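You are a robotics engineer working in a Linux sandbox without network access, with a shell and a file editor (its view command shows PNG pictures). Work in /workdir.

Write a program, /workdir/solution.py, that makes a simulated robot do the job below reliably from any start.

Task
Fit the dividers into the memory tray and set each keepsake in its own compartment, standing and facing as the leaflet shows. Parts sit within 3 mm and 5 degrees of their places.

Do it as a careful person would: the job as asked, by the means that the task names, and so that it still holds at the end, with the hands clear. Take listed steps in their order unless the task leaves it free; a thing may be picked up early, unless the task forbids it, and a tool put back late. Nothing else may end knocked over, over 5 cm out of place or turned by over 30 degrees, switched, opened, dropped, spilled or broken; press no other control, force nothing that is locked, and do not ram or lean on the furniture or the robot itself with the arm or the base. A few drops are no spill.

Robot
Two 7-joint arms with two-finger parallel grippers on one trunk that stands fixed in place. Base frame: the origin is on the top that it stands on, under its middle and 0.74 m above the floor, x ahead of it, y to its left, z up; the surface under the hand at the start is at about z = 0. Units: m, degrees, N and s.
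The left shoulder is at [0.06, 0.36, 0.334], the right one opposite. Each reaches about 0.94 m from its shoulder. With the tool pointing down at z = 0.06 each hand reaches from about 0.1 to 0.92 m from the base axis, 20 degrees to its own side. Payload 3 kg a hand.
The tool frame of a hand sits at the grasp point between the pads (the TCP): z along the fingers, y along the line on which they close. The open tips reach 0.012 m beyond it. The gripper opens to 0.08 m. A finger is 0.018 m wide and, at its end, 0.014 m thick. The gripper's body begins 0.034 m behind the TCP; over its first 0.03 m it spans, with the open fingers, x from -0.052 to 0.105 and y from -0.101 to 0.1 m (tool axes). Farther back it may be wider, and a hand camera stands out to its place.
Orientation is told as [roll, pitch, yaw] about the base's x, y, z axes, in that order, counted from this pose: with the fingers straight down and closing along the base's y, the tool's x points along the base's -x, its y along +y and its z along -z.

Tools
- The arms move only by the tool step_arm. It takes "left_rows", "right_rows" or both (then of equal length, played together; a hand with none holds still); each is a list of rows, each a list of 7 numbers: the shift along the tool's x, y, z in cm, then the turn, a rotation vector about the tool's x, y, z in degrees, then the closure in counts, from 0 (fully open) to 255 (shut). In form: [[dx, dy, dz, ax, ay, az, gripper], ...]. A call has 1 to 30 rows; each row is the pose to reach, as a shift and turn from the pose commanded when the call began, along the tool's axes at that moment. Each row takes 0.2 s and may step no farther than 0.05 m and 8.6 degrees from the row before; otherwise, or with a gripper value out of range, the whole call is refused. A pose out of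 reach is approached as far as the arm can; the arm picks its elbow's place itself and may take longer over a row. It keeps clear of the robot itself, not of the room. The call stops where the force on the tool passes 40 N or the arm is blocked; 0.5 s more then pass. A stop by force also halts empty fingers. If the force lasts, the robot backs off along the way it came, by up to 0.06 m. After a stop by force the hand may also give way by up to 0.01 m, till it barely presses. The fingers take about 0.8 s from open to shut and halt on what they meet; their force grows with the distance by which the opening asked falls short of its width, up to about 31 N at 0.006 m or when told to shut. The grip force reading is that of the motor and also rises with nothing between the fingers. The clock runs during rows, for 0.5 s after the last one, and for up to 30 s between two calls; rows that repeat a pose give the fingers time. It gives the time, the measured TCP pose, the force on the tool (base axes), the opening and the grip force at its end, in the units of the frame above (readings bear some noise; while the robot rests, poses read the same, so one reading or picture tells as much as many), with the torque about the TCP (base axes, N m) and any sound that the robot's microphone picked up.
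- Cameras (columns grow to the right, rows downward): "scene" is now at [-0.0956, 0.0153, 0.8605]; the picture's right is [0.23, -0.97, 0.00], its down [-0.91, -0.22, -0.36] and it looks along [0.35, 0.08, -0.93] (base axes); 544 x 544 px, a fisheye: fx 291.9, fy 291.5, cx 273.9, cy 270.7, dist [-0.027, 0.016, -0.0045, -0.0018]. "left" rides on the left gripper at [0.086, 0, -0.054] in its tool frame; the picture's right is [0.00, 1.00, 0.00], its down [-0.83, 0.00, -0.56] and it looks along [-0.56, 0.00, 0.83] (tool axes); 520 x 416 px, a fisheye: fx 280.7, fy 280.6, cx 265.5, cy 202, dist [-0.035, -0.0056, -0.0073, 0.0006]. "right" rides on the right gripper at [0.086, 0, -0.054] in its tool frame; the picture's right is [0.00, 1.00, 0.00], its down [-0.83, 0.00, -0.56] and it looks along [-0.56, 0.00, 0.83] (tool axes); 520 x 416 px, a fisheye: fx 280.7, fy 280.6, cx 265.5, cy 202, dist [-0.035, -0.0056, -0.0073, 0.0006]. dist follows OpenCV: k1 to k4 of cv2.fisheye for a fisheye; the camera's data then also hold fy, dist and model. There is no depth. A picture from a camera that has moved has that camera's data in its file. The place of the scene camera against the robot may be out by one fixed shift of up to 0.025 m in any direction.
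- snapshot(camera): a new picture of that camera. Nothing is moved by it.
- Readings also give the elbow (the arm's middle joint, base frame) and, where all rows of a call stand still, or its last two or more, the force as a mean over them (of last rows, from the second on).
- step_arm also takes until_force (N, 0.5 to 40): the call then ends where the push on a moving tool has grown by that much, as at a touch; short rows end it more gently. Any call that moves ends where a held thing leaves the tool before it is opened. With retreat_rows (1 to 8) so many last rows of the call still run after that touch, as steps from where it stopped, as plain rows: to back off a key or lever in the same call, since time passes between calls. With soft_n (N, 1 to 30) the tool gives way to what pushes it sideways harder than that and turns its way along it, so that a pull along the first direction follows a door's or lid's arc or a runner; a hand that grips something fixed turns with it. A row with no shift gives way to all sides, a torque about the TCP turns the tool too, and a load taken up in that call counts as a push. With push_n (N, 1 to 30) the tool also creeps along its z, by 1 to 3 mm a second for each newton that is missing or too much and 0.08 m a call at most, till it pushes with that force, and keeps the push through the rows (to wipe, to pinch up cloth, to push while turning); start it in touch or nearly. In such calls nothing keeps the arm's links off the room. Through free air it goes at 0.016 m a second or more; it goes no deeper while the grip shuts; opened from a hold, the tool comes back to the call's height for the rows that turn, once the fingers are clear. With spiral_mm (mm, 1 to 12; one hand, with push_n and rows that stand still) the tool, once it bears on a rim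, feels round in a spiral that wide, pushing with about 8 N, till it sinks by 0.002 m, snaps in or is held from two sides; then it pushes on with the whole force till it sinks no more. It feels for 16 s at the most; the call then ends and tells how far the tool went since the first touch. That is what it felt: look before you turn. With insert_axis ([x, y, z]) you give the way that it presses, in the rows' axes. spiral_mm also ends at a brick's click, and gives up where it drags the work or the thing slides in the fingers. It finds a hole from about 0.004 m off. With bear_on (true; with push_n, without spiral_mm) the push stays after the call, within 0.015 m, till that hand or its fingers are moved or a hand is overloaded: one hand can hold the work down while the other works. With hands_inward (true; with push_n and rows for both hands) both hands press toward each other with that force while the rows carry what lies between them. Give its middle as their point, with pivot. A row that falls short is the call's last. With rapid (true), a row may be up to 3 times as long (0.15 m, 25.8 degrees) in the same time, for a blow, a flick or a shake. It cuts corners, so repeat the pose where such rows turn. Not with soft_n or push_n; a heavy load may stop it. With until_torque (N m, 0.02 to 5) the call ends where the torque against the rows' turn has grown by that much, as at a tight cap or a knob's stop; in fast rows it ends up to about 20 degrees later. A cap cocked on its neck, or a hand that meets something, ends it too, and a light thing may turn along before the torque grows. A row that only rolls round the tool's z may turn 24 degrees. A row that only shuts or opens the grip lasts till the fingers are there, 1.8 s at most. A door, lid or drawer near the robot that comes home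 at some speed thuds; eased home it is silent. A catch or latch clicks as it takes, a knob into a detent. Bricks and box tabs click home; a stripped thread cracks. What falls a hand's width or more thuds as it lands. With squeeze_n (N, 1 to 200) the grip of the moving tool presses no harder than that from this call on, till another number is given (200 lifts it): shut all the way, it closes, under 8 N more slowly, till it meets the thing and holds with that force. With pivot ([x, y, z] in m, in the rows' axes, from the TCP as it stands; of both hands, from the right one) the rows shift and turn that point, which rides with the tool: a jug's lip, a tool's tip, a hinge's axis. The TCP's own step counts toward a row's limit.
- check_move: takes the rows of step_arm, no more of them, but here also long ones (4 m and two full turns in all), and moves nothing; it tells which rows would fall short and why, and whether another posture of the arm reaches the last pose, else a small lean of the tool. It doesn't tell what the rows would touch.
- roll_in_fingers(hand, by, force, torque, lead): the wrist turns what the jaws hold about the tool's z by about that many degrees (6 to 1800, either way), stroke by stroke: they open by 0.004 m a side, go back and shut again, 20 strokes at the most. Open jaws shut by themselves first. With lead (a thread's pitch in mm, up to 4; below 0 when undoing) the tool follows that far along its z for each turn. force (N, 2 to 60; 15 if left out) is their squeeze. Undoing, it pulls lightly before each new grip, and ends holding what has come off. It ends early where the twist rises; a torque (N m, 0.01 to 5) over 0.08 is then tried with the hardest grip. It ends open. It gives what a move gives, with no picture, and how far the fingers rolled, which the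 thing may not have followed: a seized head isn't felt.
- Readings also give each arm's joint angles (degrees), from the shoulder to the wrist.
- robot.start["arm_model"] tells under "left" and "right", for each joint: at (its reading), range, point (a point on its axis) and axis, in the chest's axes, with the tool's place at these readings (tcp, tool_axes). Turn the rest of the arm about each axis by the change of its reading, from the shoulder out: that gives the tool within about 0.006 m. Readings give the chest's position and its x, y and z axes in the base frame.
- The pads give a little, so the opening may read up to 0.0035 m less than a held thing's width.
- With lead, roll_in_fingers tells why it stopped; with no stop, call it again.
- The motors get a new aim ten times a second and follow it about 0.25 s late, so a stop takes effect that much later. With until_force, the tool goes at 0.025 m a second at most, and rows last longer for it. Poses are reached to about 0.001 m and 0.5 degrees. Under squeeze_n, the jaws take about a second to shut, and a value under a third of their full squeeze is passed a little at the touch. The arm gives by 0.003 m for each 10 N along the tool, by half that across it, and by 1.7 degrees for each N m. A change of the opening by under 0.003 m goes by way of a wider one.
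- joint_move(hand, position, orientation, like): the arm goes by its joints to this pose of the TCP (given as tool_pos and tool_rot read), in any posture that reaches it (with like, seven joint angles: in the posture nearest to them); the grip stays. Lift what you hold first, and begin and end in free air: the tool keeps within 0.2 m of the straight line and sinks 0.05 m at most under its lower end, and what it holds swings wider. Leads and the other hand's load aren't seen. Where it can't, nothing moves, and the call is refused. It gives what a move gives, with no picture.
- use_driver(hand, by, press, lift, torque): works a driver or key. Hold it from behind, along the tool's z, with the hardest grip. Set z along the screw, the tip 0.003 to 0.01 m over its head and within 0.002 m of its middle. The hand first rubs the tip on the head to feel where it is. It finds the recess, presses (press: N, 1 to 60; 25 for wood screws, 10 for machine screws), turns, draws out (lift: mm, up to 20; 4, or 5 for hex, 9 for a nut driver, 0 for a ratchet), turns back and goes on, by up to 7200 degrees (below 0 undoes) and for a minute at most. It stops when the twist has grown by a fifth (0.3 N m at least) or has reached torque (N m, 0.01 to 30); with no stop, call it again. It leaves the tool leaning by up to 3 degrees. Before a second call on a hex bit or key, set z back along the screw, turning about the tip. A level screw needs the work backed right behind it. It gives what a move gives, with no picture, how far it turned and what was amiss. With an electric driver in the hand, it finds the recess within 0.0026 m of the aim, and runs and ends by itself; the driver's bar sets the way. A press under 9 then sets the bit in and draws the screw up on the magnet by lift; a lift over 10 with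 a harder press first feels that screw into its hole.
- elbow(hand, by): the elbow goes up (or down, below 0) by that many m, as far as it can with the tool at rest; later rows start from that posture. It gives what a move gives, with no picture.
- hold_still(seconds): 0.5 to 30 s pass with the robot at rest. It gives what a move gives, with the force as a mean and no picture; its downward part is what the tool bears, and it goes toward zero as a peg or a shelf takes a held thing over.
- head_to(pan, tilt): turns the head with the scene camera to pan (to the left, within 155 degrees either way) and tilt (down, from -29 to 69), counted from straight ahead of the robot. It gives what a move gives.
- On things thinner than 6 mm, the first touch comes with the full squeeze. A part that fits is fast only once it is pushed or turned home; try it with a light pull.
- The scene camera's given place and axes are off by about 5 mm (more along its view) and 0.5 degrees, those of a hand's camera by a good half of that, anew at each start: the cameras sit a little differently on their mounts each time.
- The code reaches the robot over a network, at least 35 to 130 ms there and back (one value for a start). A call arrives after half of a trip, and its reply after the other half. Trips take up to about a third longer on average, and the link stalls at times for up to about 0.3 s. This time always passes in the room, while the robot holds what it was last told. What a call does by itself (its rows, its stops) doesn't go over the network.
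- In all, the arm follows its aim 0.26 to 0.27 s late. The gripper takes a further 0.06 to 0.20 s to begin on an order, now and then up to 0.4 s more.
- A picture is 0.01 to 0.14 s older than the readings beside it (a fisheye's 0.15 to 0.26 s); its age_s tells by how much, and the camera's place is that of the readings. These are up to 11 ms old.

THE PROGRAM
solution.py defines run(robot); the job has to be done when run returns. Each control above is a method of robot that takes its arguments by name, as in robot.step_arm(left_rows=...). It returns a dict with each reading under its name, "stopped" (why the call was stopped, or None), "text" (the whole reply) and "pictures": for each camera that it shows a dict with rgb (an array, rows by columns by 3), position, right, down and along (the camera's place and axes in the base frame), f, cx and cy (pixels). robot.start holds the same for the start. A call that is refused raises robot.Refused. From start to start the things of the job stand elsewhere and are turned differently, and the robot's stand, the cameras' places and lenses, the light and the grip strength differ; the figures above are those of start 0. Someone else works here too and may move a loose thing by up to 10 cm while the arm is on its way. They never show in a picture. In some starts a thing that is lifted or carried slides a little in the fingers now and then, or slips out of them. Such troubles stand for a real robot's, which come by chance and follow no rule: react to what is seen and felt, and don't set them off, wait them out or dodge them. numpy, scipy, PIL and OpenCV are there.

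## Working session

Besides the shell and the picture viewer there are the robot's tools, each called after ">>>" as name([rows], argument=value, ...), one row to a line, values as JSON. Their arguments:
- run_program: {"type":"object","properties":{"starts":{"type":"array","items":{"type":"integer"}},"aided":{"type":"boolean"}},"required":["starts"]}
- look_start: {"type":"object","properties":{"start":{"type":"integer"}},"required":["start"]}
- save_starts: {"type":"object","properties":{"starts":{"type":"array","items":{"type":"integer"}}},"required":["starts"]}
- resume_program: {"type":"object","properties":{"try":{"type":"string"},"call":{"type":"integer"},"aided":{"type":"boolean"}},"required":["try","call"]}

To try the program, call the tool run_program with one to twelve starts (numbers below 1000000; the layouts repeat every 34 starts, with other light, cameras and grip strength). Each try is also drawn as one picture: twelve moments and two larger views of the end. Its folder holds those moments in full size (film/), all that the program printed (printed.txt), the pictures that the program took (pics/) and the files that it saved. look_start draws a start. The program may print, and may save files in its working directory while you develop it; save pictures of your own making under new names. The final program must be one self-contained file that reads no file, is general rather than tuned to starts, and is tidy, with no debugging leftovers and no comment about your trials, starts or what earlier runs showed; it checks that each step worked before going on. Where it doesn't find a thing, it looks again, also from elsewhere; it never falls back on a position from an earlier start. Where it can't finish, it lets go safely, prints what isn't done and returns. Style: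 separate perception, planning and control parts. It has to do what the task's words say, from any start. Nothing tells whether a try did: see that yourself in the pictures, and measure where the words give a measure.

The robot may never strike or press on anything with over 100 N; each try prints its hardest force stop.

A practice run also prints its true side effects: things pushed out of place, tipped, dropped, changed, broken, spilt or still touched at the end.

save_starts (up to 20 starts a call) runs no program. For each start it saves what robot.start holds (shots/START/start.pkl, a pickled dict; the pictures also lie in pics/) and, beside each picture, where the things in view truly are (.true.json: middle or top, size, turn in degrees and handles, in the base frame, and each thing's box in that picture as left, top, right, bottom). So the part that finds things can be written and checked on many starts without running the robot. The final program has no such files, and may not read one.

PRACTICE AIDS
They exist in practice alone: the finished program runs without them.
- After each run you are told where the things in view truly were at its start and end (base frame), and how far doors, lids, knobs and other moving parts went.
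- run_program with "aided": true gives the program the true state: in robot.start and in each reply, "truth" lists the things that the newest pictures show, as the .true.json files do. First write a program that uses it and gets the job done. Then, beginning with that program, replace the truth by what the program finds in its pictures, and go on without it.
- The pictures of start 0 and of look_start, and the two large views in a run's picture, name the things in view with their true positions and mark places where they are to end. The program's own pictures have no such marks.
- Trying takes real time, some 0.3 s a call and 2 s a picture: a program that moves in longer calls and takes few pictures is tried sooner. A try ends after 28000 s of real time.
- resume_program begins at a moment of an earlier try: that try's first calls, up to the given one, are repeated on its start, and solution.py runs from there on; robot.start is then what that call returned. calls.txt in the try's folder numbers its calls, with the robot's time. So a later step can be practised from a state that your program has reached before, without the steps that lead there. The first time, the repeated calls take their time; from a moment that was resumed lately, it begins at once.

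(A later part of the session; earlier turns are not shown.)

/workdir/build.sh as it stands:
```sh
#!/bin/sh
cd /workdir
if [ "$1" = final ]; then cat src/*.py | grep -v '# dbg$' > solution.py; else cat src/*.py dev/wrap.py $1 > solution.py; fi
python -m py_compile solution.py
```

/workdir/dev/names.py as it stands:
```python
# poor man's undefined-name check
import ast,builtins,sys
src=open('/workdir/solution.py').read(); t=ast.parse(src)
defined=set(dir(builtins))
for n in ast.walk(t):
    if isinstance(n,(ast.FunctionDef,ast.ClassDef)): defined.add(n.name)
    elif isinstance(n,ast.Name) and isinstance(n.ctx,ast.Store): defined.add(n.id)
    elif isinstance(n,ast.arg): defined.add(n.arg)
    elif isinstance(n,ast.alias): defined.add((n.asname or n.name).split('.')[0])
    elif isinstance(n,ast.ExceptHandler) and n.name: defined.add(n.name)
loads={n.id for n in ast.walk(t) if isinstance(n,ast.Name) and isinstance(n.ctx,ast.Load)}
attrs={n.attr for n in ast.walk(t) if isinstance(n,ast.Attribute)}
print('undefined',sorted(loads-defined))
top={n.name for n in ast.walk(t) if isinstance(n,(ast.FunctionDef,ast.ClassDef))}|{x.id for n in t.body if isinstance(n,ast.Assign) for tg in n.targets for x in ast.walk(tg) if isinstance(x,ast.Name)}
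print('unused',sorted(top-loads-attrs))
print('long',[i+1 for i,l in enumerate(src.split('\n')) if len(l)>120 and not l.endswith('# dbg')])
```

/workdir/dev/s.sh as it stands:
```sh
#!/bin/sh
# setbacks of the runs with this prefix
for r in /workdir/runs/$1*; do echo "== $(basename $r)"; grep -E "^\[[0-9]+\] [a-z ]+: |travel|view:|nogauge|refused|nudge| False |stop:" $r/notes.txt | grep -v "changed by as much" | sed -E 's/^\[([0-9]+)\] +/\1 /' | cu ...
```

```bash
cd /workdir; cat dev/n.sh; grep -n -B12 -A22 nogauge runs/029_start142/notes.txt | cut -c1-150
```

```text
#!/bin/bash
# n.sh RUN FROM TO
awk -F'[][]' -v a=$2 -v b=$3 '$2>=a && $2<=b' /workdir/runs/$1/notes.txt | grep -v "stop: stopped in row" | sed -E 's/ +/ /g; s/\[ /[/g; s/ \]/]/g' | cut -c1-130
74-[210]    level [ 9.8  7.5 23.6  9.8  6.9 23.2] [-0.5 -0.4  0.9] [ 0.02 -0.   -0.01]
75-[214]    stop: stopped in row 14 (left hand): the force on the tool changed by as much as was asked; the commanded pose now l
76-[215]    gauge [ 4.4  6.1 20.3  2.9  6.6 44.1] [ 0.5 -0.4  0.3] [-0.03 -0.05  0.  ]
77-[216]   tray [273.8 201. ] -105.25 0.73
78-[216]    offset -0.4
79-[219]    over [ 2.8 -0.6 27.3  2.3 -0.1 39.9] [ 0.  -0.9 -0.3] [ 0.01 -0.03  0.01]
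80-[220]    end0 0 [ 3.1 -0.7 22.6  2.8 -0.5 33.6] [2.  0.4 2.5] [ 0.01  0.27 -0.04]
81-[221]    end0 2 [ 3.1 -0.9 21.5  2.8 -0.7 32.7] [3.9 0.4 1.6] [ 0.02  0.27 -0.04]
82-[222]    end0 3.5 [ 2.9 -0.7 19.4  2.5 -0.  31. ] [ 3.2 -0.4  2.5] [0.02 0.2  0.03]
83-[225]   tray [274.  200.7] -105.23 0.8
84-[228]    stop: stopped in row 20 (left hand): the force on the tool changed by as much as was asked; the commanded pose now l
85-[229]    level [11.4  5.8 23.9 11.4  5.9 24.6] [-0.1 -0.8  0.5] [ 0.04 -0.05  0.01]
86:[233]    nogauge [-5.5  6.7 20.6 -6.9  7.  43.7] [ 0.1 -0.3  0.3] [-0.01 -0.01  0.03]
87-[233] short divider: it doesn't find the tray's wall
88-[237]   tray [273.8 200.8] -105.23 0.8
89-[240]    stop: stopped in row 21 (left hand): the force on the tool changed by as much as was asked; the commanded pose now l
90-[241]    level [10.4  6.4 23.1 10.4  6.6 24. ] [ 0.1 -0.2  0.7] [-0.03 -0.01 -0.03]
91:[245]    nogauge [-6.   7.4 21.  -7.3  7.7 43.5] [ 0.2 -0.   0.2] [0.01 0.02 0.  ]
92-[245] short divider: it doesn't find the tray's wall
93-[252]    stop: stopped in row 10 (left hand): the force on the tool changed by as much as was asked; the commanded pose now l
94-[254]    stop: stopped in row 3 (left hand): the force on the tool changed by as much as was asked; the commanded pose now li
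95-[262]   see short divider [380.    0.2   0. ] 90.36 c4.6 v1.00 e0.95
96-[262] short divider right 1.7 True 4 [-8.  0. 23.] 0 0 0
97-[268]   see short divider [379.6   0.5  -0. ] 90.1 c4.7 v1.00 e0.99
98-[271]   see short divider [379.5   0.3   0. ] 90.09 c4.8 v1.00 e0.99
99-[275]   gripped 0.0031 0.004 [0.7 1.5 0.7]
100-[280]   tray [273.4 200.7] -105.76 0.89
101-[283]    stop: stopped in row 22 (right hand): the force on the tool changed by as much as was asked; the commanded pose now 
102-[284]    level [10.   6.8 23.8 10.   7.  23.8] [-0.9 -0.7 -0.8] [ 0.   -0.01 -0.02]
103-[288]    stop: stopped in row 14 (right hand): the force on the tool changed by as much as was asked; the commanded pose now 
104-[289]    gauge [ 4.9  6.4 19.7  3.5  6.3 43.1] [ 0.7 -0.2 -0.4] [-0.01  0.01  0.01]
105-[290]   tray [273.5 200.5] -105.76 0.8
106-[290]    offset -0.3
107-[293]    over [ 2.1 -0.6 26.9  1.8 -0.8 37.5] [-0.1 -0.2 -0.1] [0.01 0.01 0.  ]
108-[294]    end0 0 [ 2.3 -0.6 20.6  2.  -0.7 31.2] [-0.5 -0.  -0.3] [-0.01  0.04  0.01]
109-[295]    over [-0.4 -0.6 19.2 -0.5 -1.1 26.5] [ 2.  -0.4  0.7] [ 0.03  0.02 -0.08]
110-[296]    end1 0 [-0.7 -0.1 20.  -0.7 -0.5 20. ] [2.6 1.1 1. ] [0.01 0.01 0.07]
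111-[297]    home [-0.3 -0.5 10.2 -0.3 -0.6  8.9] [ 0.   1.4 -0.2] [-0.06 -0.03  0.05]
112-[298]    stop: stopped in row 13 (right hand): the force on the tool changed by as much as was asked; the commanded pose now 
113-[299]    home [ 0.3  0.1  0.4  0.3 -0.4 -0.5] [-0.5 -0.4  0.9] [ 0.   -0.08 -0.04]
```

```bash
cd /workdir; ./build.sh; python dev/names.py | head -5
```

```text
undefined []
unused ['__getattr__', '__gt__', '__init__']
long [306, 307, 426, 869, 953, 1462, 1499, 1502, 2107, 2474, 2528, 2660, 2679]
```

>>> run_program(starts=[171,172,174,175,177,183,178,151,153,154,155,156])

```text
start 171: the program ran to its end; ended at 3054 s after 1452 calls; force stops 0; side effects: none; picture: runs/030_start171/film.png
truly, at the start (base frame, m): memory tray middle [0.352, 0.242, 0.017], turned -1.0 degrees; long divider middle [0.391, 0.498, 0.018], turned -89.0 degrees; long divider middle [0.433, 0.498, 0.018], turned -89.0 degrees; short divider middle [0.265, 0.496, 0.018], turned -89.0 degrees; short divider middle [0.307, 0.496, 0.018], turned -89.0 degrees; short divider middle [0.349, 0.497, 0.018], turned -89.0 degrees; beach photo block middle [0.103, -0.019, 0.009], turned 172.0 degrees; yellow star middle [0.346, -0.141, 0.008], turned 49.0 degrees; toy lighthouse middle [0.303, -0.058, 0.023], turned -73.0 degrees; toy boat middle [0.384, -0.061, 0.015], turned 41.0 degrees; brass compass middle [0.364, 0.041, 0.008], turned -20.0 degrees; heart keepsake middle [0.284, 0.076, 0.008], turned 44.0 degrees; toy beach hut middle [0.512, -0.014, 0.017], turned -100.0 degrees; sand bottle middle [0.185, 0.157, 0.021], turned -170.0 degrees; sunset photo block middle [0.177, 0.015, 0.009], turned -152.0 degrees; toy pail middle [0.059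, -0.177, 0.014], turned -82.0 degrees
truly, at the end (base frame, m): memory tray middle [0.35, 0.24, 0.017], turned -1.0 degrees; long divider middle [0.351, 0.271, 0.022], turned 179.0 degrees; long divider middle [0.349, 0.209, 0.022], turned 179.0 degrees; short divider middle [0.288, 0.241, 0.022], turned 89.0 degrees; short divider middle [0.35, 0.24, 0.022], turned -91.0 degrees; short divider middle [0.412, 0.239, 0.022], turned -91.0 degrees; beach photo block middle [0.103, -0.019, 0.009], turned 172.0 degrees; yellow star middle [0.381, 0.303, 0.018], turned 71.0 degrees; toy lighthouse middle [0.445, 0.301, 0.033], turned -29.0 degrees; toy boat middle [0.257, 0.243, 0.025], turned -2.0 degrees; brass compass middle [0.319, 0.241, 0.018], turned -1.0 degrees; heart keepsake middle [0.382, 0.241, 0.018], turned 0.0 degrees; toy beach hut middle [0.443, 0.239, 0.026], turned -3.0 degrees; sand bottle middle [0.255, 0.18, 0.03], turned -149.0 degrees; sunset photo block middle [0.319, 0.179, 0.018], turned -1.0 degrees; toy pail middle [0.062, -0.177, 0.014], turned -82.0 degrees
[1452] Not done: beach photo, pail | real 1348 {'head_to': 0, 'joint_move': 266, 'snapshot': 162, 'step_arm': 552, 'check_move': 9, 'hold_still': 15}

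start 172: the program ran to its end; ended at 869 s after 657 calls; force stops 0; side effects: none; picture: runs/030_start172/film.png
truly, at the start (base frame, m): memory tray middle [0.325, 0.185, 0.017], turned -93.0 degrees; long divider middle [0.437, 0.487, 0.018], turned -97.0 degrees; long divider middle [0.479, 0.482, 0.018], turned -97.0 degrees; short divider middle [0.312, 0.502, 0.018], turned -97.0 degrees; short divider middle [0.354, 0.497, 0.018], turned -97.0 degrees; short divider middle [0.395, 0.492, 0.018], turned -97.0 degrees; beach photo block middle [0.507, -0.09, 0.009], turned 149.0 degrees; yellow star middle [0.142, -0.209, 0.008], turned -168.0 degrees; toy lighthouse middle [0.42, -0.047, 0.023], turned 170.0 degrees; toy boat middle [0.141, 0.014, 0.015], turned 62.0 degrees; brass compass middle [0.488, 0.12, 0.008], turned 20.0 degrees; heart keepsake middle [0.391, -0.177, 0.008], turned -170.0 degrees; toy beach hut middle [0.284, 0.009, 0.017], turned -70.0 degrees; sand bottle middle [0.494, 0.057, 0.021], turned 14.0 degrees; sunset photo block middle [0.245, -0.073, 0.009], turned -136.0 degrees; toy pail middle [0.315, -0.061, 0.014], turned 23.0 degrees
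truly, at the end (base frame, m): memory tray middle [0.322, 0.185, 0.017], turned -93.0 degrees; long divider middle [0.292, 0.187, 0.022], turned 87.0 degrees; long divider middle [0.353, 0.183, 0.022], turned 87.0 degrees; short divider middle [0.326, 0.246, 0.022], turned -3.0 degrees; short divider middle [0.323, 0.185, 0.022], turned 177.0 degrees; short divider middle [0.319, 0.123, 0.022], turned 177.0 degrees; beach photo block middle [0.389, 0.274, 0.018], turned -94.0 degrees; yellow star middle [0.383, 0.149, 0.018], turned -164.0 degrees; toy lighthouse middle [0.38, 0.088, 0.033], turned -172.0 degrees; toy boat middle [0.329, 0.278, 0.025], turned 87.0 degrees; brass compass middle [0.323, 0.215, 0.018], turned -4.0 degrees; heart keepsake middle [0.321, 0.152, 0.018], turned -93.0 degrees; toy beach hut middle [0.316, 0.093, 0.026], turned -93.0 degrees; sand bottle middle [0.266, 0.283, 0.03], turned 101.0 degrees; sunset photo block middle [0.261, 0.219, 0.018], turned -94.0 degrees; toy pail middle [0.259, 0.157, 0.023], turned 40.0 degrees
[657] All parts are in their places. | real 575 {'head_to': 0, 'joint_move': 96, 'snapshot': 114, 'step_arm': 226, 'check_move': 5, 'hold_still': 12}

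start 174: the program ran to its end; ended at 908 s after 652 calls; force stops 0; side effects: none; picture: runs/030_start174/film.png
truly, at the start (base frame, m): memory tray middle [0.373, 0.21, 0.017], turned 172.0 degrees; long divider middle [0.364, 0.569, 0.018], turned -70.0 degrees; long divider middle [0.403, 0.584, 0.018], turned -70.0 degrees; short divider middle [0.245, 0.526, 0.018], turned -70.0 degrees; short divider middle [0.285, 0.54, 0.018], turned -70.0 degrees; short divider middle [0.324, 0.555, 0.018], turned -70.0 degrees; beach photo block middle [0.32, -0.205, 0.009], turned -130.0 degrees; yellow star middle [0.157, -0.022, 0.008], turned -142.0 degrees; toy lighthouse middle [0.36, -0.137, 0.023], turned 101.0 degrees; toy boat middle [0.287, -0.073, 0.015], turned -32.0 degrees; brass compass middle [0.088, -0.214, 0.008], turned -66.0 degrees; heart keepsake middle [0.471, 0.03, 0.008], turned 41.0 degrees; toy beach hut middle [0.227, 0.029, 0.017], turned 163.0 degrees; sand bottle middle [0.332, -0.007, 0.021], turned -105.0 degrees; sunset photo block middle [0.146, 0.177, 0.009], turned 81.0 degrees; toy pail middle [0.157, -0.195, 0.014], turned 155.0 degrees
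truly, at the end (base frame, m): memory tray middle [0.374, 0.211, 0.017], turned 172.0 degrees; long divider middle [0.378, 0.242, 0.022], turned 172.0 degrees; long divider middle [0.369, 0.181, 0.022], turned 172.0 degrees; short divider middle [0.436, 0.202, 0.022], turned -98.0 degrees; short divider middle [0.374, 0.211, 0.022], turned -98.0 degrees; short divider middle [0.313, 0.22, 0.022], turned 82.0 degrees; beach photo block middle [0.458, 0.136, 0.018], turned 172.0 degrees; yellow star middle [0.335, 0.152, 0.018], turned 172.0 degrees; toy lighthouse middle [0.273, 0.163, 0.033], turned -177.0 degrees; toy boat middle [0.465, 0.198, 0.025], turned -9.0 degrees; brass compass middle [0.403, 0.205, 0.018], turned -98.0 degrees; heart keepsake middle [0.342, 0.215, 0.018], turned 172.0 degrees; toy beach hut middle [0.282, 0.224, 0.026], turned 172.0 degrees; sand bottle middle [0.476, 0.26, 0.03], turned -137.0 degrees; sunset photo block middle [0.413, 0.267, 0.018], turned 171.0 degrees; toy pail middle [0.352, 0.277, 0.023], turned 123.0 degrees
[652] All parts are in their places. | real 596 {'head_to': 0, 'joint_move': 112, 'snapshot': 115, 'step_arm': 236, 'check_move': 5, 'hold_still': 15}

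start 175: the program ran to its end; ended at 1002 s after 696 calls; force stops 0; side effects: none; picture: runs/030_start175/film.png
truly, at the start (base frame, m): memory tray middle [0.357, 0.218, 0.017], turned -90.0 degrees; long divider middle [0.45, 0.51, 0.018], turned -91.0 degrees; long divider middle [0.492, 0.509, 0.018], turned -91.0 degrees; short divider middle [0.324, 0.513, 0.018], turned -91.0 degrees; short divider middle [0.366, 0.512, 0.018], turned -91.0 degrees; short divider middle [0.408, 0.511, 0.018], turned -91.0 degrees; beach photo block middle [0.611, 0.024, 0.009], turned 55.0 degrees; yellow star middle [0.457, -0.191, 0.008], turned 61.0 degrees; toy lighthouse middle [0.308, 0.033, 0.023], turned 87.0 degrees; toy boat middle [0.535, 0.003, 0.015], turned 118.0 degrees; brass compass middle [0.232, 0.04, 0.008], turned 38.0 degrees; heart keepsake middle [0.174, 0.313, 0.008], turned -99.0 degrees; toy beach hut middle [0.503, 0.155, 0.017], turned -50.0 degrees; sand bottle middle [0.459, 0.023, 0.021], turned 8.0 degrees; sunset photo block middle [0.021, -0.101, 0.009], turned -141.0 degrees; toy pail middle [0.371, -0.079, 0.014], turned 150.0 degrees
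truly, at the end (base frame, m): memory tray middle [0.354, 0.217, 0.017], turned -90.0 degrees; long divider middle [0.323, 0.217, 0.022], turned 90.0 degrees; long divider middle [0.385, 0.217, 0.022], turned -90.0 degrees; short divider middle [0.354, 0.217, 0.022], turned -180.0 degrees; short divider middle [0.354, 0.279, 0.022], turned -180.0 degrees; short divider middle [0.354, 0.155, 0.022], turned -180.0 degrees; beach photo block middle [0.416, 0.31, 0.018], turned -90.0 degrees; yellow star middle [0.414, 0.185, 0.018], turned 126.0 degrees; toy lighthouse middle [0.416, 0.124, 0.033], turned 88.0 degrees; toy boat middle [0.354, 0.311, 0.025], turned 92.0 degrees; brass compass middle [0.352, 0.249, 0.018], turned 90.0 degrees; heart keepsake middle [0.16, 0.312, 0.008], turned -131.0 degrees; toy beach hut middle [0.354, 0.124, 0.026], turned -90.0 degrees; sand bottle middle [0.29, 0.311, 0.03], turned 74.0 degrees; sunset photo block middle [0.291, 0.25, 0.018], turned -90.0 degrees; toy pail middle [0.291, 0.185, 0.023], turned 171.0 degrees
[696] Not done: heart | real 638 {'head_to': 0, 'joint_move': 103, 'snapshot': 121, 'step_arm': 264, 'check_move': 6, 'hold_still': 15}

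start 177: the program ran to its end; ended at 1098 s after 786 calls; force stops 0; side effects: none; picture: runs/030_start177/film.png
truly, at the start (base frame, m): memory tray middle [0.305, 0.181, 0.017], turned -177.0 degrees; long divider middle [0.4, 0.52, 0.018], turned -67.0 degrees; long divider middle [0.439, 0.536, 0.018], turned -67.0 degrees; short divider middle [0.284, 0.471, 0.018], turned -67.0 degrees; short divider middle [0.322, 0.487, 0.018], turned -67.0 degrees; short divider middle [0.361, 0.503, 0.018], turned -67.0 degrees; beach photo block middle [0.292, -0.337, 0.009], turned 120.0 degrees; yellow star middle [0.405, -0.023, 0.008], turned -91.0 degrees; toy lighthouse middle [0.379, -0.294, 0.023], turned -149.0 degrees; toy boat middle [0.532, 0.028, 0.015], turned -148.0 degrees; brass compass middle [0.532, 0.144, 0.008], turned -122.0 degrees; heart keepsake middle [0.262, 0.014, 0.008], turned 37.0 degrees; toy beach hut middle [0.475, -0.131, 0.017], turned -122.0 degrees; sand bottle middle [0.246, -0.047, 0.021], turned 99.0 degrees; sunset photo block middle [0.181, -0.019, 0.009], turned -36.0 degrees; toy pail middle [0.221, -0.183, 0.014], turned 177.0 degrees
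truly, at the end (base frame, m): memory tray middle [0.31, 0.185, 0.017], turned -178.0 degrees; long divider middle [0.309, 0.216, 0.022], turned -178.0 degrees; long divider middle [0.311, 0.154, 0.022], turned 2.0 degrees; short divider middle [0.372, 0.187, 0.022], turned -88.0 degrees; short divider middle [0.31, 0.185, 0.022], turned -88.0 degrees; short divider middle [0.248, 0.182, 0.022], turned 92.0 degrees; beach photo block middle [0.406, 0.126, 0.018], turned -178.0 degrees; yellow star middle [0.284, 0.121, 0.018], turned -105.0 degrees; toy lighthouse middle [0.219, 0.12, 0.033], turned -145.0 degrees; toy boat middle [0.403, 0.19, 0.025], turned -177.0 degrees; brass compass middle [0.341, 0.187, 0.018], turned -88.0 degrees; heart keepsake middle [0.279, 0.185, 0.018], turned -179.0 degrees; toy beach hut middle [0.217, 0.182, 0.026], turned 2.0 degrees; sand bottle middle [0.4, 0.252, 0.03], turned 56.0 degrees; sunset photo block middle [0.338, 0.249, 0.018], turned -178.0 degrees; toy pail middle [0.276, 0.244, 0.023], turned 135.0 degrees
[786] All parts are in their places. | real 705 {'head_to': 0, 'joint_move': 112, 'snapshot': 133, 'step_arm': 298, 'check_move': 6, 'hold_still': 17}

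start 183: the program ran to its end; ended at 774 s after 462 calls; force stops 0; side effects: none; picture: runs/030_start183/film.png
truly, at the start (base frame, m): memory tray middle [0.332, 0.168, 0.017], turned -93.0 degrees; long divider middle [0.356, 0.509, 0.018], turned -111.0 degrees; long divider middle [0.395, 0.494, 0.018], turned -111.0 degrees; short divider middle [0.238, 0.555, 0.018], turned -111.0 degrees; short divider middle [0.278, 0.54, 0.018], turned -111.0 degrees; short divider middle [0.317, 0.524, 0.018], turned -111.0 degrees; beach photo block middle [0.459, -0.06, 0.009], turned -147.0 degrees; yellow star middle [0.289, -0.036, 0.008], turned -145.0 degrees; toy lighthouse middle [0.174, -0.01, 0.023], turned -178.0 degrees; toy boat middle [0.189, -0.17, 0.015], turned 98.0 degrees; brass compass middle [0.38, -0.035, 0.008], turned 13.0 degrees; heart keepsake middle [0.497, 0.266, 0.008], turned 148.0 degrees; toy beach hut middle [0.162, 0.238, 0.017], turned -123.0 degrees; sand bottle middle [0.176, 0.056, 0.021], turned 167.0 degrees; sunset photo block middle [0.398, -0.192, 0.009], turned -156.0 degrees; toy pail middle [0.53, -0.095, 0.014], turned 124.0 degrees
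truly, at the end (base frame, m): memory tray middle [0.33, 0.167, 0.017], turned -93.0 degrees; long divider middle [0.3, 0.169, 0.022], turned 87.0 degrees; long divider middle [0.362, 0.166, 0.022], turned -93.0 degrees; short divider middle [0.334, 0.23, 0.022], turned 177.0 degrees; short divider middle [0.356, 0.452, 0.018], turned -137.0 degrees; short divider middle [0.327, 0.106, 0.022], turned -3.0 degrees; beach photo block middle [0.459, -0.06, 0.009], turned -147.0 degrees; yellow star middle [0.22, -0.043, 0.008], turned -180.0 degrees; toy lighthouse middle [0.174, -0.009, 0.023], turned 179.0 degrees; toy boat middle [0.189, -0.17, 0.015], turned 98.0 degrees; brass compass middle [0.38, -0.035, 0.008], turned 13.0 degrees; heart keepsake middle [0.497, 0.266, 0.008], turned 148.0 degrees; toy beach hut middle [0.301, -0.12, 0.017], turned -45.0 degrees; sand bottle middle [0.5, 0.04, 0.021], turned 33.0 degrees; sunset photo block middle [0.398, -0.192, 0.009], turned -156.0 degrees; toy pail middle [0.53, -0.095, 0.014], turned 124.0 degrees
[462] Not done: short divider, beach photo, star, lighthouse, boat, compass, heart, beach hut, sand bottle, sunset photo, pail | real 523 {'head_to': 0, 'joint_move': 121, 'snapshot': 69, 'step_arm': 165, 'check_move': 3, 'hold_still': 14}

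start 178: the program ran to its end; ended at 1677 s after 945 calls; force stops 0; side effects: none; picture: runs/030_start178/film.png
truly, at the start (base frame, m): memory tray middle [0.41, 0.034, 0.017], turned 177.0 degrees; long divider middle [0.485, 0.318, 0.018], turned -102.0 degrees; long divider middle [0.526, 0.309, 0.018], turned -102.0 degrees; short divider middle [0.362, 0.344, 0.018], turned -102.0 degrees; short divider middle [0.403, 0.335, 0.018], turned -102.0 degrees; short divider middle [0.444, 0.327, 0.018], turned -102.0 degrees; beach photo block middle [0.356, -0.14, 0.009], turned 94.0 degrees; yellow star middle [0.269, 0.204, 0.008], turned 76.0 degrees; toy lighthouse middle [0.278, -0.144, 0.023], turned -144.0 degrees; toy boat middle [0.509, -0.278, 0.015], turned -89.0 degrees; brass compass middle [0.411, -0.259, 0.008], turned -24.0 degrees; heart keepsake middle [0.093, -0.094, 0.008], turned -133.0 degrees; toy beach hut middle [0.47, -0.397, 0.017], turned -50.0 degrees; sand bottle middle [0.216, -0.232, 0.021], turned 3.0 degrees; sunset photo block middle [0.006, -0.136, 0.009], turned 113.0 degrees; toy pail middle [0.423, -0.191, 0.014], turned -127.0 degrees
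truly, at the end (base frame, m): memory tray middle [0.412, 0.035, 0.017], turned 177.0 degrees; long divider middle [0.41, 0.004, 0.022], turned 177.0 degrees; long divider middle [0.413, 0.066, 0.022], turned 177.0 degrees; short divider middle [0.473, 0.032, 0.022], turned -93.0 degrees; short divider middle [0.412, 0.035, 0.022], turned -93.0 degrees; short divider middle [0.35, 0.038, 0.022], turned -92.0 degrees; beach photo block middle [0.502, -0.03, 0.018], turned 178.0 degrees; yellow star middle [0.378, -0.023, 0.018], turned 33.0 degrees; toy lighthouse middle [0.315, -0.023, 0.033], turned -126.0 degrees; toy boat middle [0.505, 0.031, 0.025], turned -4.0 degrees; brass compass middle [0.442, 0.034, 0.018], turned -2.0 degrees; heart keepsake middle [0.382, 0.037, 0.018], turned 175.0 degrees; toy beach hut middle [0.318, 0.04, 0.026], turned -3.0 degrees; sand bottle middle [0.507, 0.093, 0.03], turned 1.0 degrees; sunset photo block middle [0.445, 0.097, 0.018], turned 177.0 degrees; toy pail middle [0.383, 0.099, 0.023], turned -86.0 degrees
[945] All parts are in their places. | real 819 {'head_to': 0, 'joint_move': 102, 'snapshot': 119, 'step_arm': 435, 'check_move': 5, 'hold_still': 14}

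start 151: the program ran to its end; ended at 894 s after 655 calls; force stops 0; side effects: none; picture: runs/030_start151/film.png
truly, at the start (base frame, m): memory tray middle [0.355, 0.216, 0.017], turned -90.0 degrees; long divider middle [0.315, 0.524, 0.018], turned -121.0 degrees; long divider middle [0.351, 0.502, 0.018], turned -121.0 degrees; short divider middle [0.207, 0.588, 0.018], turned -121.0 degrees; short divider middle [0.243, 0.566, 0.018], turned -121.0 degrees; short divider middle [0.279, 0.545, 0.018], turned -121.0 degrees; beach photo block middle [0.225, -0.086, 0.009], turned -34.0 degrees; yellow star middle [0.104, 0.021, 0.008], turned -141.0 degrees; toy lighthouse middle [0.507, 0.065, 0.023], turned 106.0 degrees; toy boat middle [0.087, 0.092, 0.015], turned -65.0 degrees; brass compass middle [0.326, -0.013, 0.008], turned -48.0 degrees; heart keepsake middle [0.28, -0.165, 0.008], turned 61.0 degrees; toy beach hut middle [0.395, -0.059, 0.017], turned 126.0 degrees; sand bottle middle [0.205, 0.059, 0.021], turned -136.0 degrees; sunset photo block middle [0.417, -0.174, 0.009], turned -81.0 degrees; toy pail middle [0.581, 0.044, 0.014], turned -136.0 degrees
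truly, at the end (base frame, m): memory tray middle [0.354, 0.216, 0.017], turned -90.0 degrees; long divider middle [0.323, 0.216, 0.022], turned 90.0 degrees; long divider middle [0.385, 0.216, 0.022], turned -90.0 degrees; short divider middle [0.355, 0.277, 0.022], turned -180.0 degrees; short divider middle [0.355, 0.216, 0.022], turned -180.0 degrees; short divider middle [0.355, 0.154, 0.022], turned -180.0 degrees; beach photo block middle [0.416, 0.308, 0.018], turned -90.0 degrees; yellow star middle [0.416, 0.183, 0.018], turned -159.0 degrees; toy lighthouse middle [0.416, 0.123, 0.033], turned 151.0 degrees; toy boat middle [0.355, 0.309, 0.025], turned -88.0 degrees; brass compass middle [0.355, 0.248, 0.018], turned 0.0 degrees; heart keepsake middle [0.356, 0.185, 0.018], turned -90.0 degrees; toy beach hut middle [0.354, 0.123, 0.026], turned 91.0 degrees; sand bottle middle [0.293, 0.308, 0.03], turned -91.0 degrees; sunset photo block middle [0.292, 0.247, 0.018], turned -90.0 degrees; toy pail middle [0.292, 0.186, 0.023], turned -47.0 degrees
[655] All parts are in their places. | real 581 {'head_to': 0, 'joint_move': 103, 'snapshot': 114, 'step_arm': 234, 'check_move': 5, 'hold_still': 13}

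start 153: the program ran to its end; ended at 1023 s after 714 calls; force stops 0; side effects: none; picture: runs/030_start153/film.png
truly, at the start (base frame, m): memory tray middle [0.337, 0.156, 0.017], turned -87.0 degrees; long divider middle [0.467, 0.48, 0.018], turned -84.0 degrees; long divider middle [0.509, 0.485, 0.018], turned -84.0 degrees; short divider middle [0.342, 0.467, 0.018], turned -84.0 degrees; short divider middle [0.384, 0.471, 0.018], turned -84.0 degrees; short divider middle [0.425, 0.476, 0.018], turned -84.0 degrees; beach photo block middle [0.343, -0.104, 0.009], turned 13.0 degrees; yellow star middle [0.332, -0.178, 0.008], turned 41.0 degrees; toy lighthouse middle [0.464, -0.181, 0.023], turned -129.0 degrees; toy boat middle [0.178, -0.114, 0.015], turned -84.0 degrees; brass compass middle [0.507, 0.165, 0.008], turned -99.0 degrees; heart keepsake middle [0.315, -0.038, 0.008], turned 118.0 degrees; toy beach hut middle [0.261, -0.179, 0.017], turned 16.0 degrees; sand bottle middle [0.343, -0.248, 0.021], turned -24.0 degrees; sunset photo block middle [0.53, 0.082, 0.009], turned -55.0 degrees; toy pail middle [0.129, -0.053, 0.014], turned 101.0 degrees
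truly, at the end (base frame, m): memory tray middle [0.336, 0.157, 0.017], turned -87.0 degrees; long divider middle [0.367, 0.159, 0.022], turned -87.0 degrees; long divider middle [0.305, 0.155, 0.022], turned -87.0 degrees; short divider middle [0.333, 0.219, 0.022], turned 3.0 degrees; short divider middle [0.336, 0.157, 0.022], turned -177.0 degrees; short divider middle [0.339, 0.095, 0.022], turned -177.0 degrees; beach photo block middle [0.393, 0.253, 0.018], turned -87.0 degrees; yellow star middle [0.399, 0.13, 0.018], turned 57.0 degrees; toy lighthouse middle [0.403, 0.067, 0.033], turned -105.0 degrees; toy boat middle [0.33, 0.25, 0.025], turned 93.0 degrees; brass compass middle [0.333, 0.188, 0.018], turned -87.0 degrees; heart keepsake middle [0.336, 0.126, 0.018], turned -87.0 degrees; toy beach hut middle [0.34, 0.065, 0.026], turned 92.0 degrees; sand bottle middle [0.269, 0.247, 0.03], turned 69.0 degrees; sunset photo block middle [0.272, 0.185, 0.018], turned -87.0 degrees; toy pail middle [0.275, 0.123, 0.023], turned 157.0 degrees
[714] All parts are in their places. | real 651 {'head_to': 0, 'joint_move': 125, 'snapshot': 128, 'step_arm': 251, 'check_move': 6, 'hold_still': 15}

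start 154: the program ran to its end; ended at 939 s after 686 calls; force stops 0; side effects: none; picture: runs/030_start154/film.png
truly, at the start (base frame, m): memory tray middle [0.331, 0.011, 0.017], turned -91.0 degrees; long divider middle [0.352, 0.362, 0.018], turned -57.0 degrees; long divider middle [0.387, 0.384, 0.018], turned -57.0 degrees; short divider middle [0.247, 0.293, 0.018], turned -57.0 degrees; short divider middle [0.282, 0.316, 0.018], turned -57.0 degrees; short divider middle [0.317, 0.339, 0.018], turned -57.0 degrees; beach photo block middle [0.236, -0.382, 0.009], turned -42.0 degrees; yellow star middle [0.511, 0.053, 0.008], turned -109.0 degrees; toy lighthouse middle [0.477, -0.188, 0.023], turned -168.0 degrees; toy boat middle [0.173, -0.147, 0.015], turned -73.0 degrees; brass compass middle [0.55, -0.304, 0.008], turned 171.0 degrees; heart keepsake middle [0.262, -0.188, 0.008], turned -169.0 degrees; toy beach hut middle [0.18, 0.082, 0.017], turned 119.0 degrees; sand bottle middle [0.495, -0.064, 0.021], turned 111.0 degrees; sunset photo block middle [0.301, -0.347, 0.009], turned -3.0 degrees; toy pail middle [0.361, -0.374, 0.014], turned 53.0 degrees
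truly, at the end (base frame, m): memory tray middle [0.331, 0.013, 0.017], turned -91.0 degrees; long divider middle [0.301, 0.014, 0.022], turned -91.0 degrees; long divider middle [0.362, 0.012, 0.022], turned -91.0 degrees; short divider middle [0.333, 0.075, 0.022], turned -1.0 degrees; short divider middle [0.332, 0.013, 0.022], turned -1.0 degrees; short divider middle [0.33, -0.049, 0.022], turned -1.0 degrees; beach photo block middle [0.394, 0.105, 0.018], turned -91.0 degrees; yellow star middle [0.393, -0.022, 0.018], turned -163.0 degrees; toy lighthouse middle [0.391, -0.082, 0.033], turned -168.0 degrees; toy boat middle [0.333, 0.106, 0.025], turned -92.0 degrees; brass compass middle [0.332, 0.044, 0.018], turned 179.0 degrees; heart keepsake middle [0.33, -0.018, 0.018], turned -91.0 degrees; toy beach hut middle [0.329, -0.08, 0.026], turned 88.0 degrees; sand bottle middle [0.272, 0.107, 0.03], turned 109.0 degrees; sunset photo block middle [0.27, 0.046, 0.018], turned -92.0 degrees; toy pail middle [0.268, -0.016, 0.023], turned 52.0 degrees
[686] All parts are in their places. | real 622 {'head_to': 0, 'joint_move': 98, 'snapshot': 128, 'step_arm': 250, 'check_move': 5, 'hold_still': 15}

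start 155: the program ran to its end; ended at 4530 s after 1930 calls; force stops 0; side effects: none; picture: runs/030_start155/film.png
truly, at the start (base frame, m): memory tray middle [0.319, 0.223, 0.017], turned -91.0 degrees; long divider middle [0.303, 0.538, 0.018], turned -101.0 degrees; long divider middle [0.344, 0.53, 0.018], turned -101.0 degrees; short divider middle [0.179, 0.563, 0.018], turned -101.0 degrees; short divider middle [0.221, 0.555, 0.018], turned -101.0 degrees; short divider middle [0.262, 0.547, 0.018], turned -101.0 degrees; beach photo block middle [0.067, -0.116, 0.009], turned 131.0 degrees; yellow star middle [0.049, 0.118, 0.008], turned -29.0 degrees; toy lighthouse middle [0.343, 0.017, 0.023], turned -75.0 degrees; toy boat middle [0.295, -0.116, 0.015], turned -60.0 degrees; brass compass middle [0.414, 0.011, 0.008], turned 11.0 degrees; heart keepsake middle [0.127, 0.206, 0.008], turned -68.0 degrees; toy beach hut middle [0.328, -0.202, 0.017], turned -105.0 degrees; sand bottle middle [0.474, 0.188, 0.021], turned -29.0 degrees; sunset photo block middle [0.156, -0.062, 0.009], turned 112.0 degrees; toy pail middle [0.462, -0.058, 0.014], turned 2.0 degrees
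truly, at the end (base frame, m): memory tray middle [0.318, 0.224, 0.017], turned -91.0 degrees; long divider middle [0.287, 0.224, 0.022], turned 89.0 degrees; long divider middle [0.349, 0.223, 0.022], turned -91.0 degrees; short divider middle [0.317, 0.224, 0.022], turned 179.0 degrees; short divider middle [0.319, 0.285, 0.022], turned 179.0 degrees; short divider middle [0.316, 0.161, 0.022], turned 179.0 degrees; beach photo block middle [0.382, 0.316, 0.018], turned -91.0 degrees; yellow star middle [0.381, 0.192, 0.018], turned -91.0 degrees; toy lighthouse middle [0.378, 0.129, 0.033], turned -55.0 degrees; toy boat middle [0.32, 0.317, 0.025], turned -91.0 degrees; brass compass middle [0.318, 0.255, 0.018], turned -2.0 degrees; heart keepsake middle [0.315, 0.192, 0.018], turned -92.0 degrees; toy beach hut middle [0.315, 0.132, 0.026], turned -91.0 degrees; sand bottle middle [0.257, 0.318, 0.03], turned 105.0 degrees; sunset photo block middle [0.256, 0.257, 0.018], turned -91.0 degrees; toy pail middle [0.255, 0.194, 0.023], turned 46.0 degrees
[1930] Not done: heart | real 1534 {'head_to': 0, 'joint_move': 131, 'snapshot': 131, 'step_arm': 1020, 'check_move': 6, 'hold_still': 18}

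start 156: the program ran to its end; ended at 997 s after 710 calls; force stops 0; side effects: none; picture: runs/030_start156/film.png
truly, at the start (base frame, m): memory tray middle [0.31, 0.162, 0.017], turned 179.0 degrees; long divider middle [0.41, 0.481, 0.018], turned -104.0 degrees; long divider middle [0.451, 0.471, 0.018], turned -104.0 degrees; short divider middle [0.288, 0.511, 0.018], turned -104.0 degrees; short divider middle [0.329, 0.501, 0.018], turned -104.0 degrees; short divider middle [0.369, 0.491, 0.018], turned -104.0 degrees; beach photo block middle [0.318, -0.173, 0.009], turned -27.0 degrees; yellow star middle [0.113, 0.175, 0.008], turned 7.0 degrees; toy lighthouse middle [0.513, 0.099, 0.023], turned 3.0 degrees; toy boat middle [0.429, 0.016, 0.015], turned 112.0 degrees; brass compass middle [0.246, -0.042, 0.008], turned -63.0 degrees; heart keepsake middle [0.584, -0.073, 0.008], turned -82.0 degrees; toy beach hut middle [0.328, -0.271, 0.017], turned -5.0 degrees; sand bottle middle [0.234, 0.024, 0.021], turned 77.0 degrees; sunset photo block middle [0.399, -0.137, 0.009], turned -124.0 degrees; toy pail middle [0.225, -0.214, 0.014], turned -33.0 degrees
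truly, at the end (base frame, m): memory tray middle [0.309, 0.165, 0.017], turned 178.0 degrees; long divider middle [0.31, 0.196, 0.022], turned 178.0 degrees; long divider middle [0.308, 0.134, 0.022], turned 178.0 degrees; short divider middle [0.371, 0.163, 0.022], turned 88.0 degrees; short divider middle [0.309, 0.165, 0.022], turned 88.0 degrees; short divider middle [0.247, 0.167, 0.022], turned 88.0 degrees; beach photo block middle [0.399, 0.1, 0.018], turned 178.0 degrees; yellow star middle [0.277, 0.106, 0.018], turned -38.0 degrees; toy lighthouse middle [0.214, 0.107, 0.033], turned 47.0 degrees; toy boat middle [0.402, 0.162, 0.025], turned 178.0 degrees; brass compass middle [0.339, 0.166, 0.018], turned -92.0 degrees; heart keepsake middle [0.278, 0.166, 0.018], turned 179.0 degrees; toy beach hut middle [0.216, 0.168, 0.026], turned -1.0 degrees; sand bottle middle [0.403, 0.225, 0.03], turned 30.0 degrees; sunset photo block middle [0.341, 0.227, 0.018], turned 178.0 degrees; toy pail middle [0.28, 0.228, 0.023], turned -37.0 degrees
[710] All parts are in their places. | real 641 {'head_to': 0, 'joint_move': 116, 'snapshot': 119, 'step_arm': 249, 'check_move': 6, 'hold_still': 13}
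```

```bash
cd /workdir; dev/s.sh 030 150 22
```

```text
== 030_start151
357 star nudge right 0.5
561 sunset photo: it lies otherwise than was thought
== 030_start153
346 star nudge right 0.6
404 joint_move refused [  8.2  19.1  66.9 151.  139.3 -27.5  15.3] [ 20.  11.  56. 130. 127.  12. -13.]
425 compass: it lies otherwise than was thought
437 stop: stopped in row 4 (right hand): the held thing left the tool; the commanded pose is now the measured one
438 compass: it slipped out of the fingers
609 sunset photo: it lies otherwise than was thought
700 pail nudge right 0.5
== 030_start154
298 beach photo nudge right 0.5
321 star: it isn't where it was
361 star nudge left 0.7
494 heart nudge left 0.8
627 pail nudge left 1.0
638 pail nudge left 1.2
== 030_start155
314 beach photo nudge right 0.6
362 star nudge right 0.6
465 compass: it lies otherwise than was thought
499 heart: the arm can't reach there
516 joint_move refused [ 36.2 -18.2 -22.7  72.3   1.1 125.2  -0.9] [  0. -30.   0.  90.   0. 120.   0.]
517 travel: the left arm didn't get where it was sent
518 joint_move refused [ 29.4 -31.9 -14.8  89.8  -8.8 121.   12.1] [  0. -30.   0.  90.   0. 120.   0.]
519 travel: the left arm didn't get where it was sent
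520 joint_move refused [ 29.2 -32.  -14.4  89.7  -9.  120.9  12.2] [  0. -30.   0.  90.   0. 120.   0.]
521 travel: the left arm didn't get where it was sent
521 heart: the left arm didn't get where it was sent
523 joint_move refused [ 29.1 -31.6 -14.6  89.4  -8.9 121.4  11.9] [  0. -30.   0.  90.   0. 120.   0.]
524 travel: the left arm didn't get where it was sent
525 joint_move refused [ 28.9 -32.  -14.3  89.9  -9.  120.8  12.1] [  0. -30.   0.  90.   0. 120.   0.]
526 travel: the left arm didn't get where it was sent
527 joint_move refused [ 28.7 -31.6 -14.4  89.3  -8.8 121.4  12.2] [  0. -30.   0.  90.   0. 120.   0.]
528 travel: the left arm didn't get where it was sent
528 heart: the left arm didn't get where it was sent
529 joint_move refused [ 28.6 -32.2 -14.2  90.3  -8.6 120.5  12. ] [  0. -30.   0.  90.   0. 120.   0.]
530 travel: the left arm didn't get where it was sent
531 joint_move refused [ 28.5 -31.5 -14.3  89.2  -8.7 121.5  11.6] [  0. -30.   0.  90.   0. 120.   0.]
532 travel: the left arm didn't get where it was sent
== 030_start156
211 joint_move refused [70.8 59.7  2.1 63.5 -0.8 42.1 -3.9] [  63.   46.    1.   57.  -14.   51. -102.]
387 boat: it isn't where it was
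459 compass: it lies otherwise than was thought
516 heart nudge right 0.6
601 sunset photo: it lies otherwise than was thought
662 pail nudge right 0.5
== 030_start171
282 beach photo left 4.9 False 34 [-4.  0. 19.] 29 29 0
291 beach photo: it isn't where it was
346 beach photo left 4.9 False 34 [-4.  0. 19.] 29 29 0
355 beach photo: it isn't where it was
431 beach photo left 4.9 False 34 [-4.  0. 19.] 29 29 0
440 beach photo: it isn't where it was
482 joint_move refused [  9.6  62.   76.6 132.6 -49.2  55.5  84.4] [ 16.  55.  79. 134. -57.  60.  85.]
531 beach photo left 4.9 False 34 [-4.  0. 19.] 29 29 0
540 beach photo: it lies otherwise than was thought
760 sunset photo: it lies otherwise than was thought
808 joint_move refused [ 36.2 -18.5 -22.3  72.5   0.7 125.1  -0.8] [  0. -30.   0.  90.   0. 120.   0.]
809 travel: the right arm didn't get where it was sent
810 joint_move refused [ 29.3 -32.  -14.6  89.9  -8.9 120.9  12.3] [  0. -30.   0.  90.   0. 120.   0.]
811 travel: the right arm didn't get where it was sent
812 joint_move refused [ 29.2 -32.  -14.6  89.7  -8.9 121.   12.1] [  0. -30.   0.  90.   0. 120.   0.]
813 travel: the right arm didn't get where it was sent
813 pail: the right arm didn't get where it was sent
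814 joint_move refused [ 29.1 -31.9 -14.2  89.8  -9.2 120.9  12.2] [  0. -30.   0.  90.   0. 120.   0.]
815 travel: the right arm didn't get where it was sent
816 joint_move refused [ 29.  -31.6 -14.6  89.4  -8.6 121.4  11.9] [  0. -30.   0.  90.   0. 120.   0.]
817 travel: the right arm didn't get where it was sent
818 joint_move refused [ 28.8 -31.9 -14.4  89.6  -8.7 121.1  12. ] [  0. -30.   0.  90.   0. 120.   0.]
== 030_start172
112 joint_move refused [ -2.9   1.2  33.8 143.5  79.2  11.  -53.6] [-15.  11.  59. 141. 141.   1. -31.]
323 beach photo nudge right 0.5
454 compass nudge right 0.4
555 sunset photo: it lies otherwise than was thought
584 sunset photo nudge right 0.5
== 030_start174
563 sunset photo nudge right 0.5
604 pail nudge right 0.4
== 030_start175
362 star nudge right 0.6
466 compass: it lies otherwise than was thought
502 heart: it isn't where it was
507 heart right 10.8 False 36 [ 0. 21. 21.] 19 19 0
518 heart: the fingers didn't get round it
519 heart right 11.3 False 37 [ 2. 17. 21.] 19 19 0
522 heart: it lies otherwise than was thought
523 heart: no hand can get at it
586 sunset photo: it lies otherwise than was thought
654 pail nudge right 0.5
679 heart: no hand can get at it
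== 030_start177
398 star nudge right 0.8
501 compass: it lies otherwise than was thought
564 beach hut: it isn't where it was
577 beach hut right 27.6 False 41 [-4. -4.  8.] 35 56 87
580 beach hut: it isn't where it was
662 sunset photo: it lies otherwise than was thought
693 sunset photo nudge right 0.5
737 pail nudge right 0.7
== 030_start178
547 sunset photo: it lies otherwise than was thought
563 joint_move refused [ 74.6  -7.1 -46.5  54.8   1.5 130.1  -0.9] [ 37. -19. -23.  72.   1. 125.  -0.]
564 travel: the right arm didn't get where it was sent
565 joint_move refused [ 67.1 -25.2 -37.6  72.1  -9.4 126.   10.4] [ 34. -28. -19.  81.  -5. 123.   5.]
566 travel: the right arm didn't get where it was sent
567 joint_move refused [ 61.6 -34.  -29.8  80.4 -14.9 125.4  17.4] [ 31. -32. -15.  85.  -7. 123.   9.]
568 travel: the right arm didn't get where it was sent
568 sunset photo: the right arm didn't get where it was sent
570 joint_move refused [ 57.6 -37.1 -24.2  84.1 -17.5 125.8  21.8] [ 29. -34. -12.  87.  -9. 123.  11.]
571 travel: the right arm didn't get where it was sent
572 joint_move refused [ 57.  -38.8 -21.7  86.2 -18.6 126.3  25. ] [ 28. -34. -11.  88.  -9. 123.  12.]
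573 travel: the right arm didn't get where it was sent
574 joint_move refused [ 55.8 -38.5 -20.5  86.8 -18.9 127.   26.2] [ 28. -34. -10.  88.  -9. 124.  13.]
575 travel: the right arm didn't get where it was sent
575 sunset photo: the right arm didn't get where it was sent
577 joint_move refused [ 55.2 -38.5 -20.   87.4 -18.6 127.3  26.7] [ 28. -34. -10.  89.  -9. 124.  13.]
578 travel: the right arm didn't get where it was sent
579 joint_move refused [ 56.1 -38.7 -20.1  87.8 -18.9 127.4  27.5] [ 28. -34. -10.  89.  -9. 124.  14.]
580 travel: the right arm didn't get where it was sent
581 joint_move refused [ 55.4 -38.8 -19.8  88.1 -18.8 127.1  27.9] [ 28. -34. -10.  89.  -9. 124.  14.]
582 travel: the right arm didn't get where it was sent
582 sunset photo: the right arm didn't get where it was sent
== 030_start183
56 long divider: it slipped out of the fingers
57 stop: stopped (left hand): the held thing left the tool; the commanded pose is now the measured one
57 travel: the left arm met something on its way
57 long divider: the left arm met something on its way
(x2) 85 long divider: no hand can get at it
91 long divider left -0.1 False 4 [114.   0.   6.] 0 0 180
274 stop: stopped (left hand): the held thing left the tool; the commanded pose is now the measured one
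275 travel: it slipped out of the fingers
275 short divider: it slipped out of the fingers
294 beach hut right 9.7 False 30 [-0. -2. 24.] 15 15 0
325 sand bottle right 2.3 False 25 [ 0.  0. 21.] 0 0 0
353 lighthouse left 2.8 False 22 [ 2.  0. 28.] 15 15 0
366 stop: stopped in row 8 (left hand): the held thing left the tool; the commanded pose is now the measured one
367 short divider: it slipped out of the fingers
374 star left 2.6 False 35 [ 0.  2. 19.] 0 0 0
(x2) 405 short divider: no hand can get at it
```

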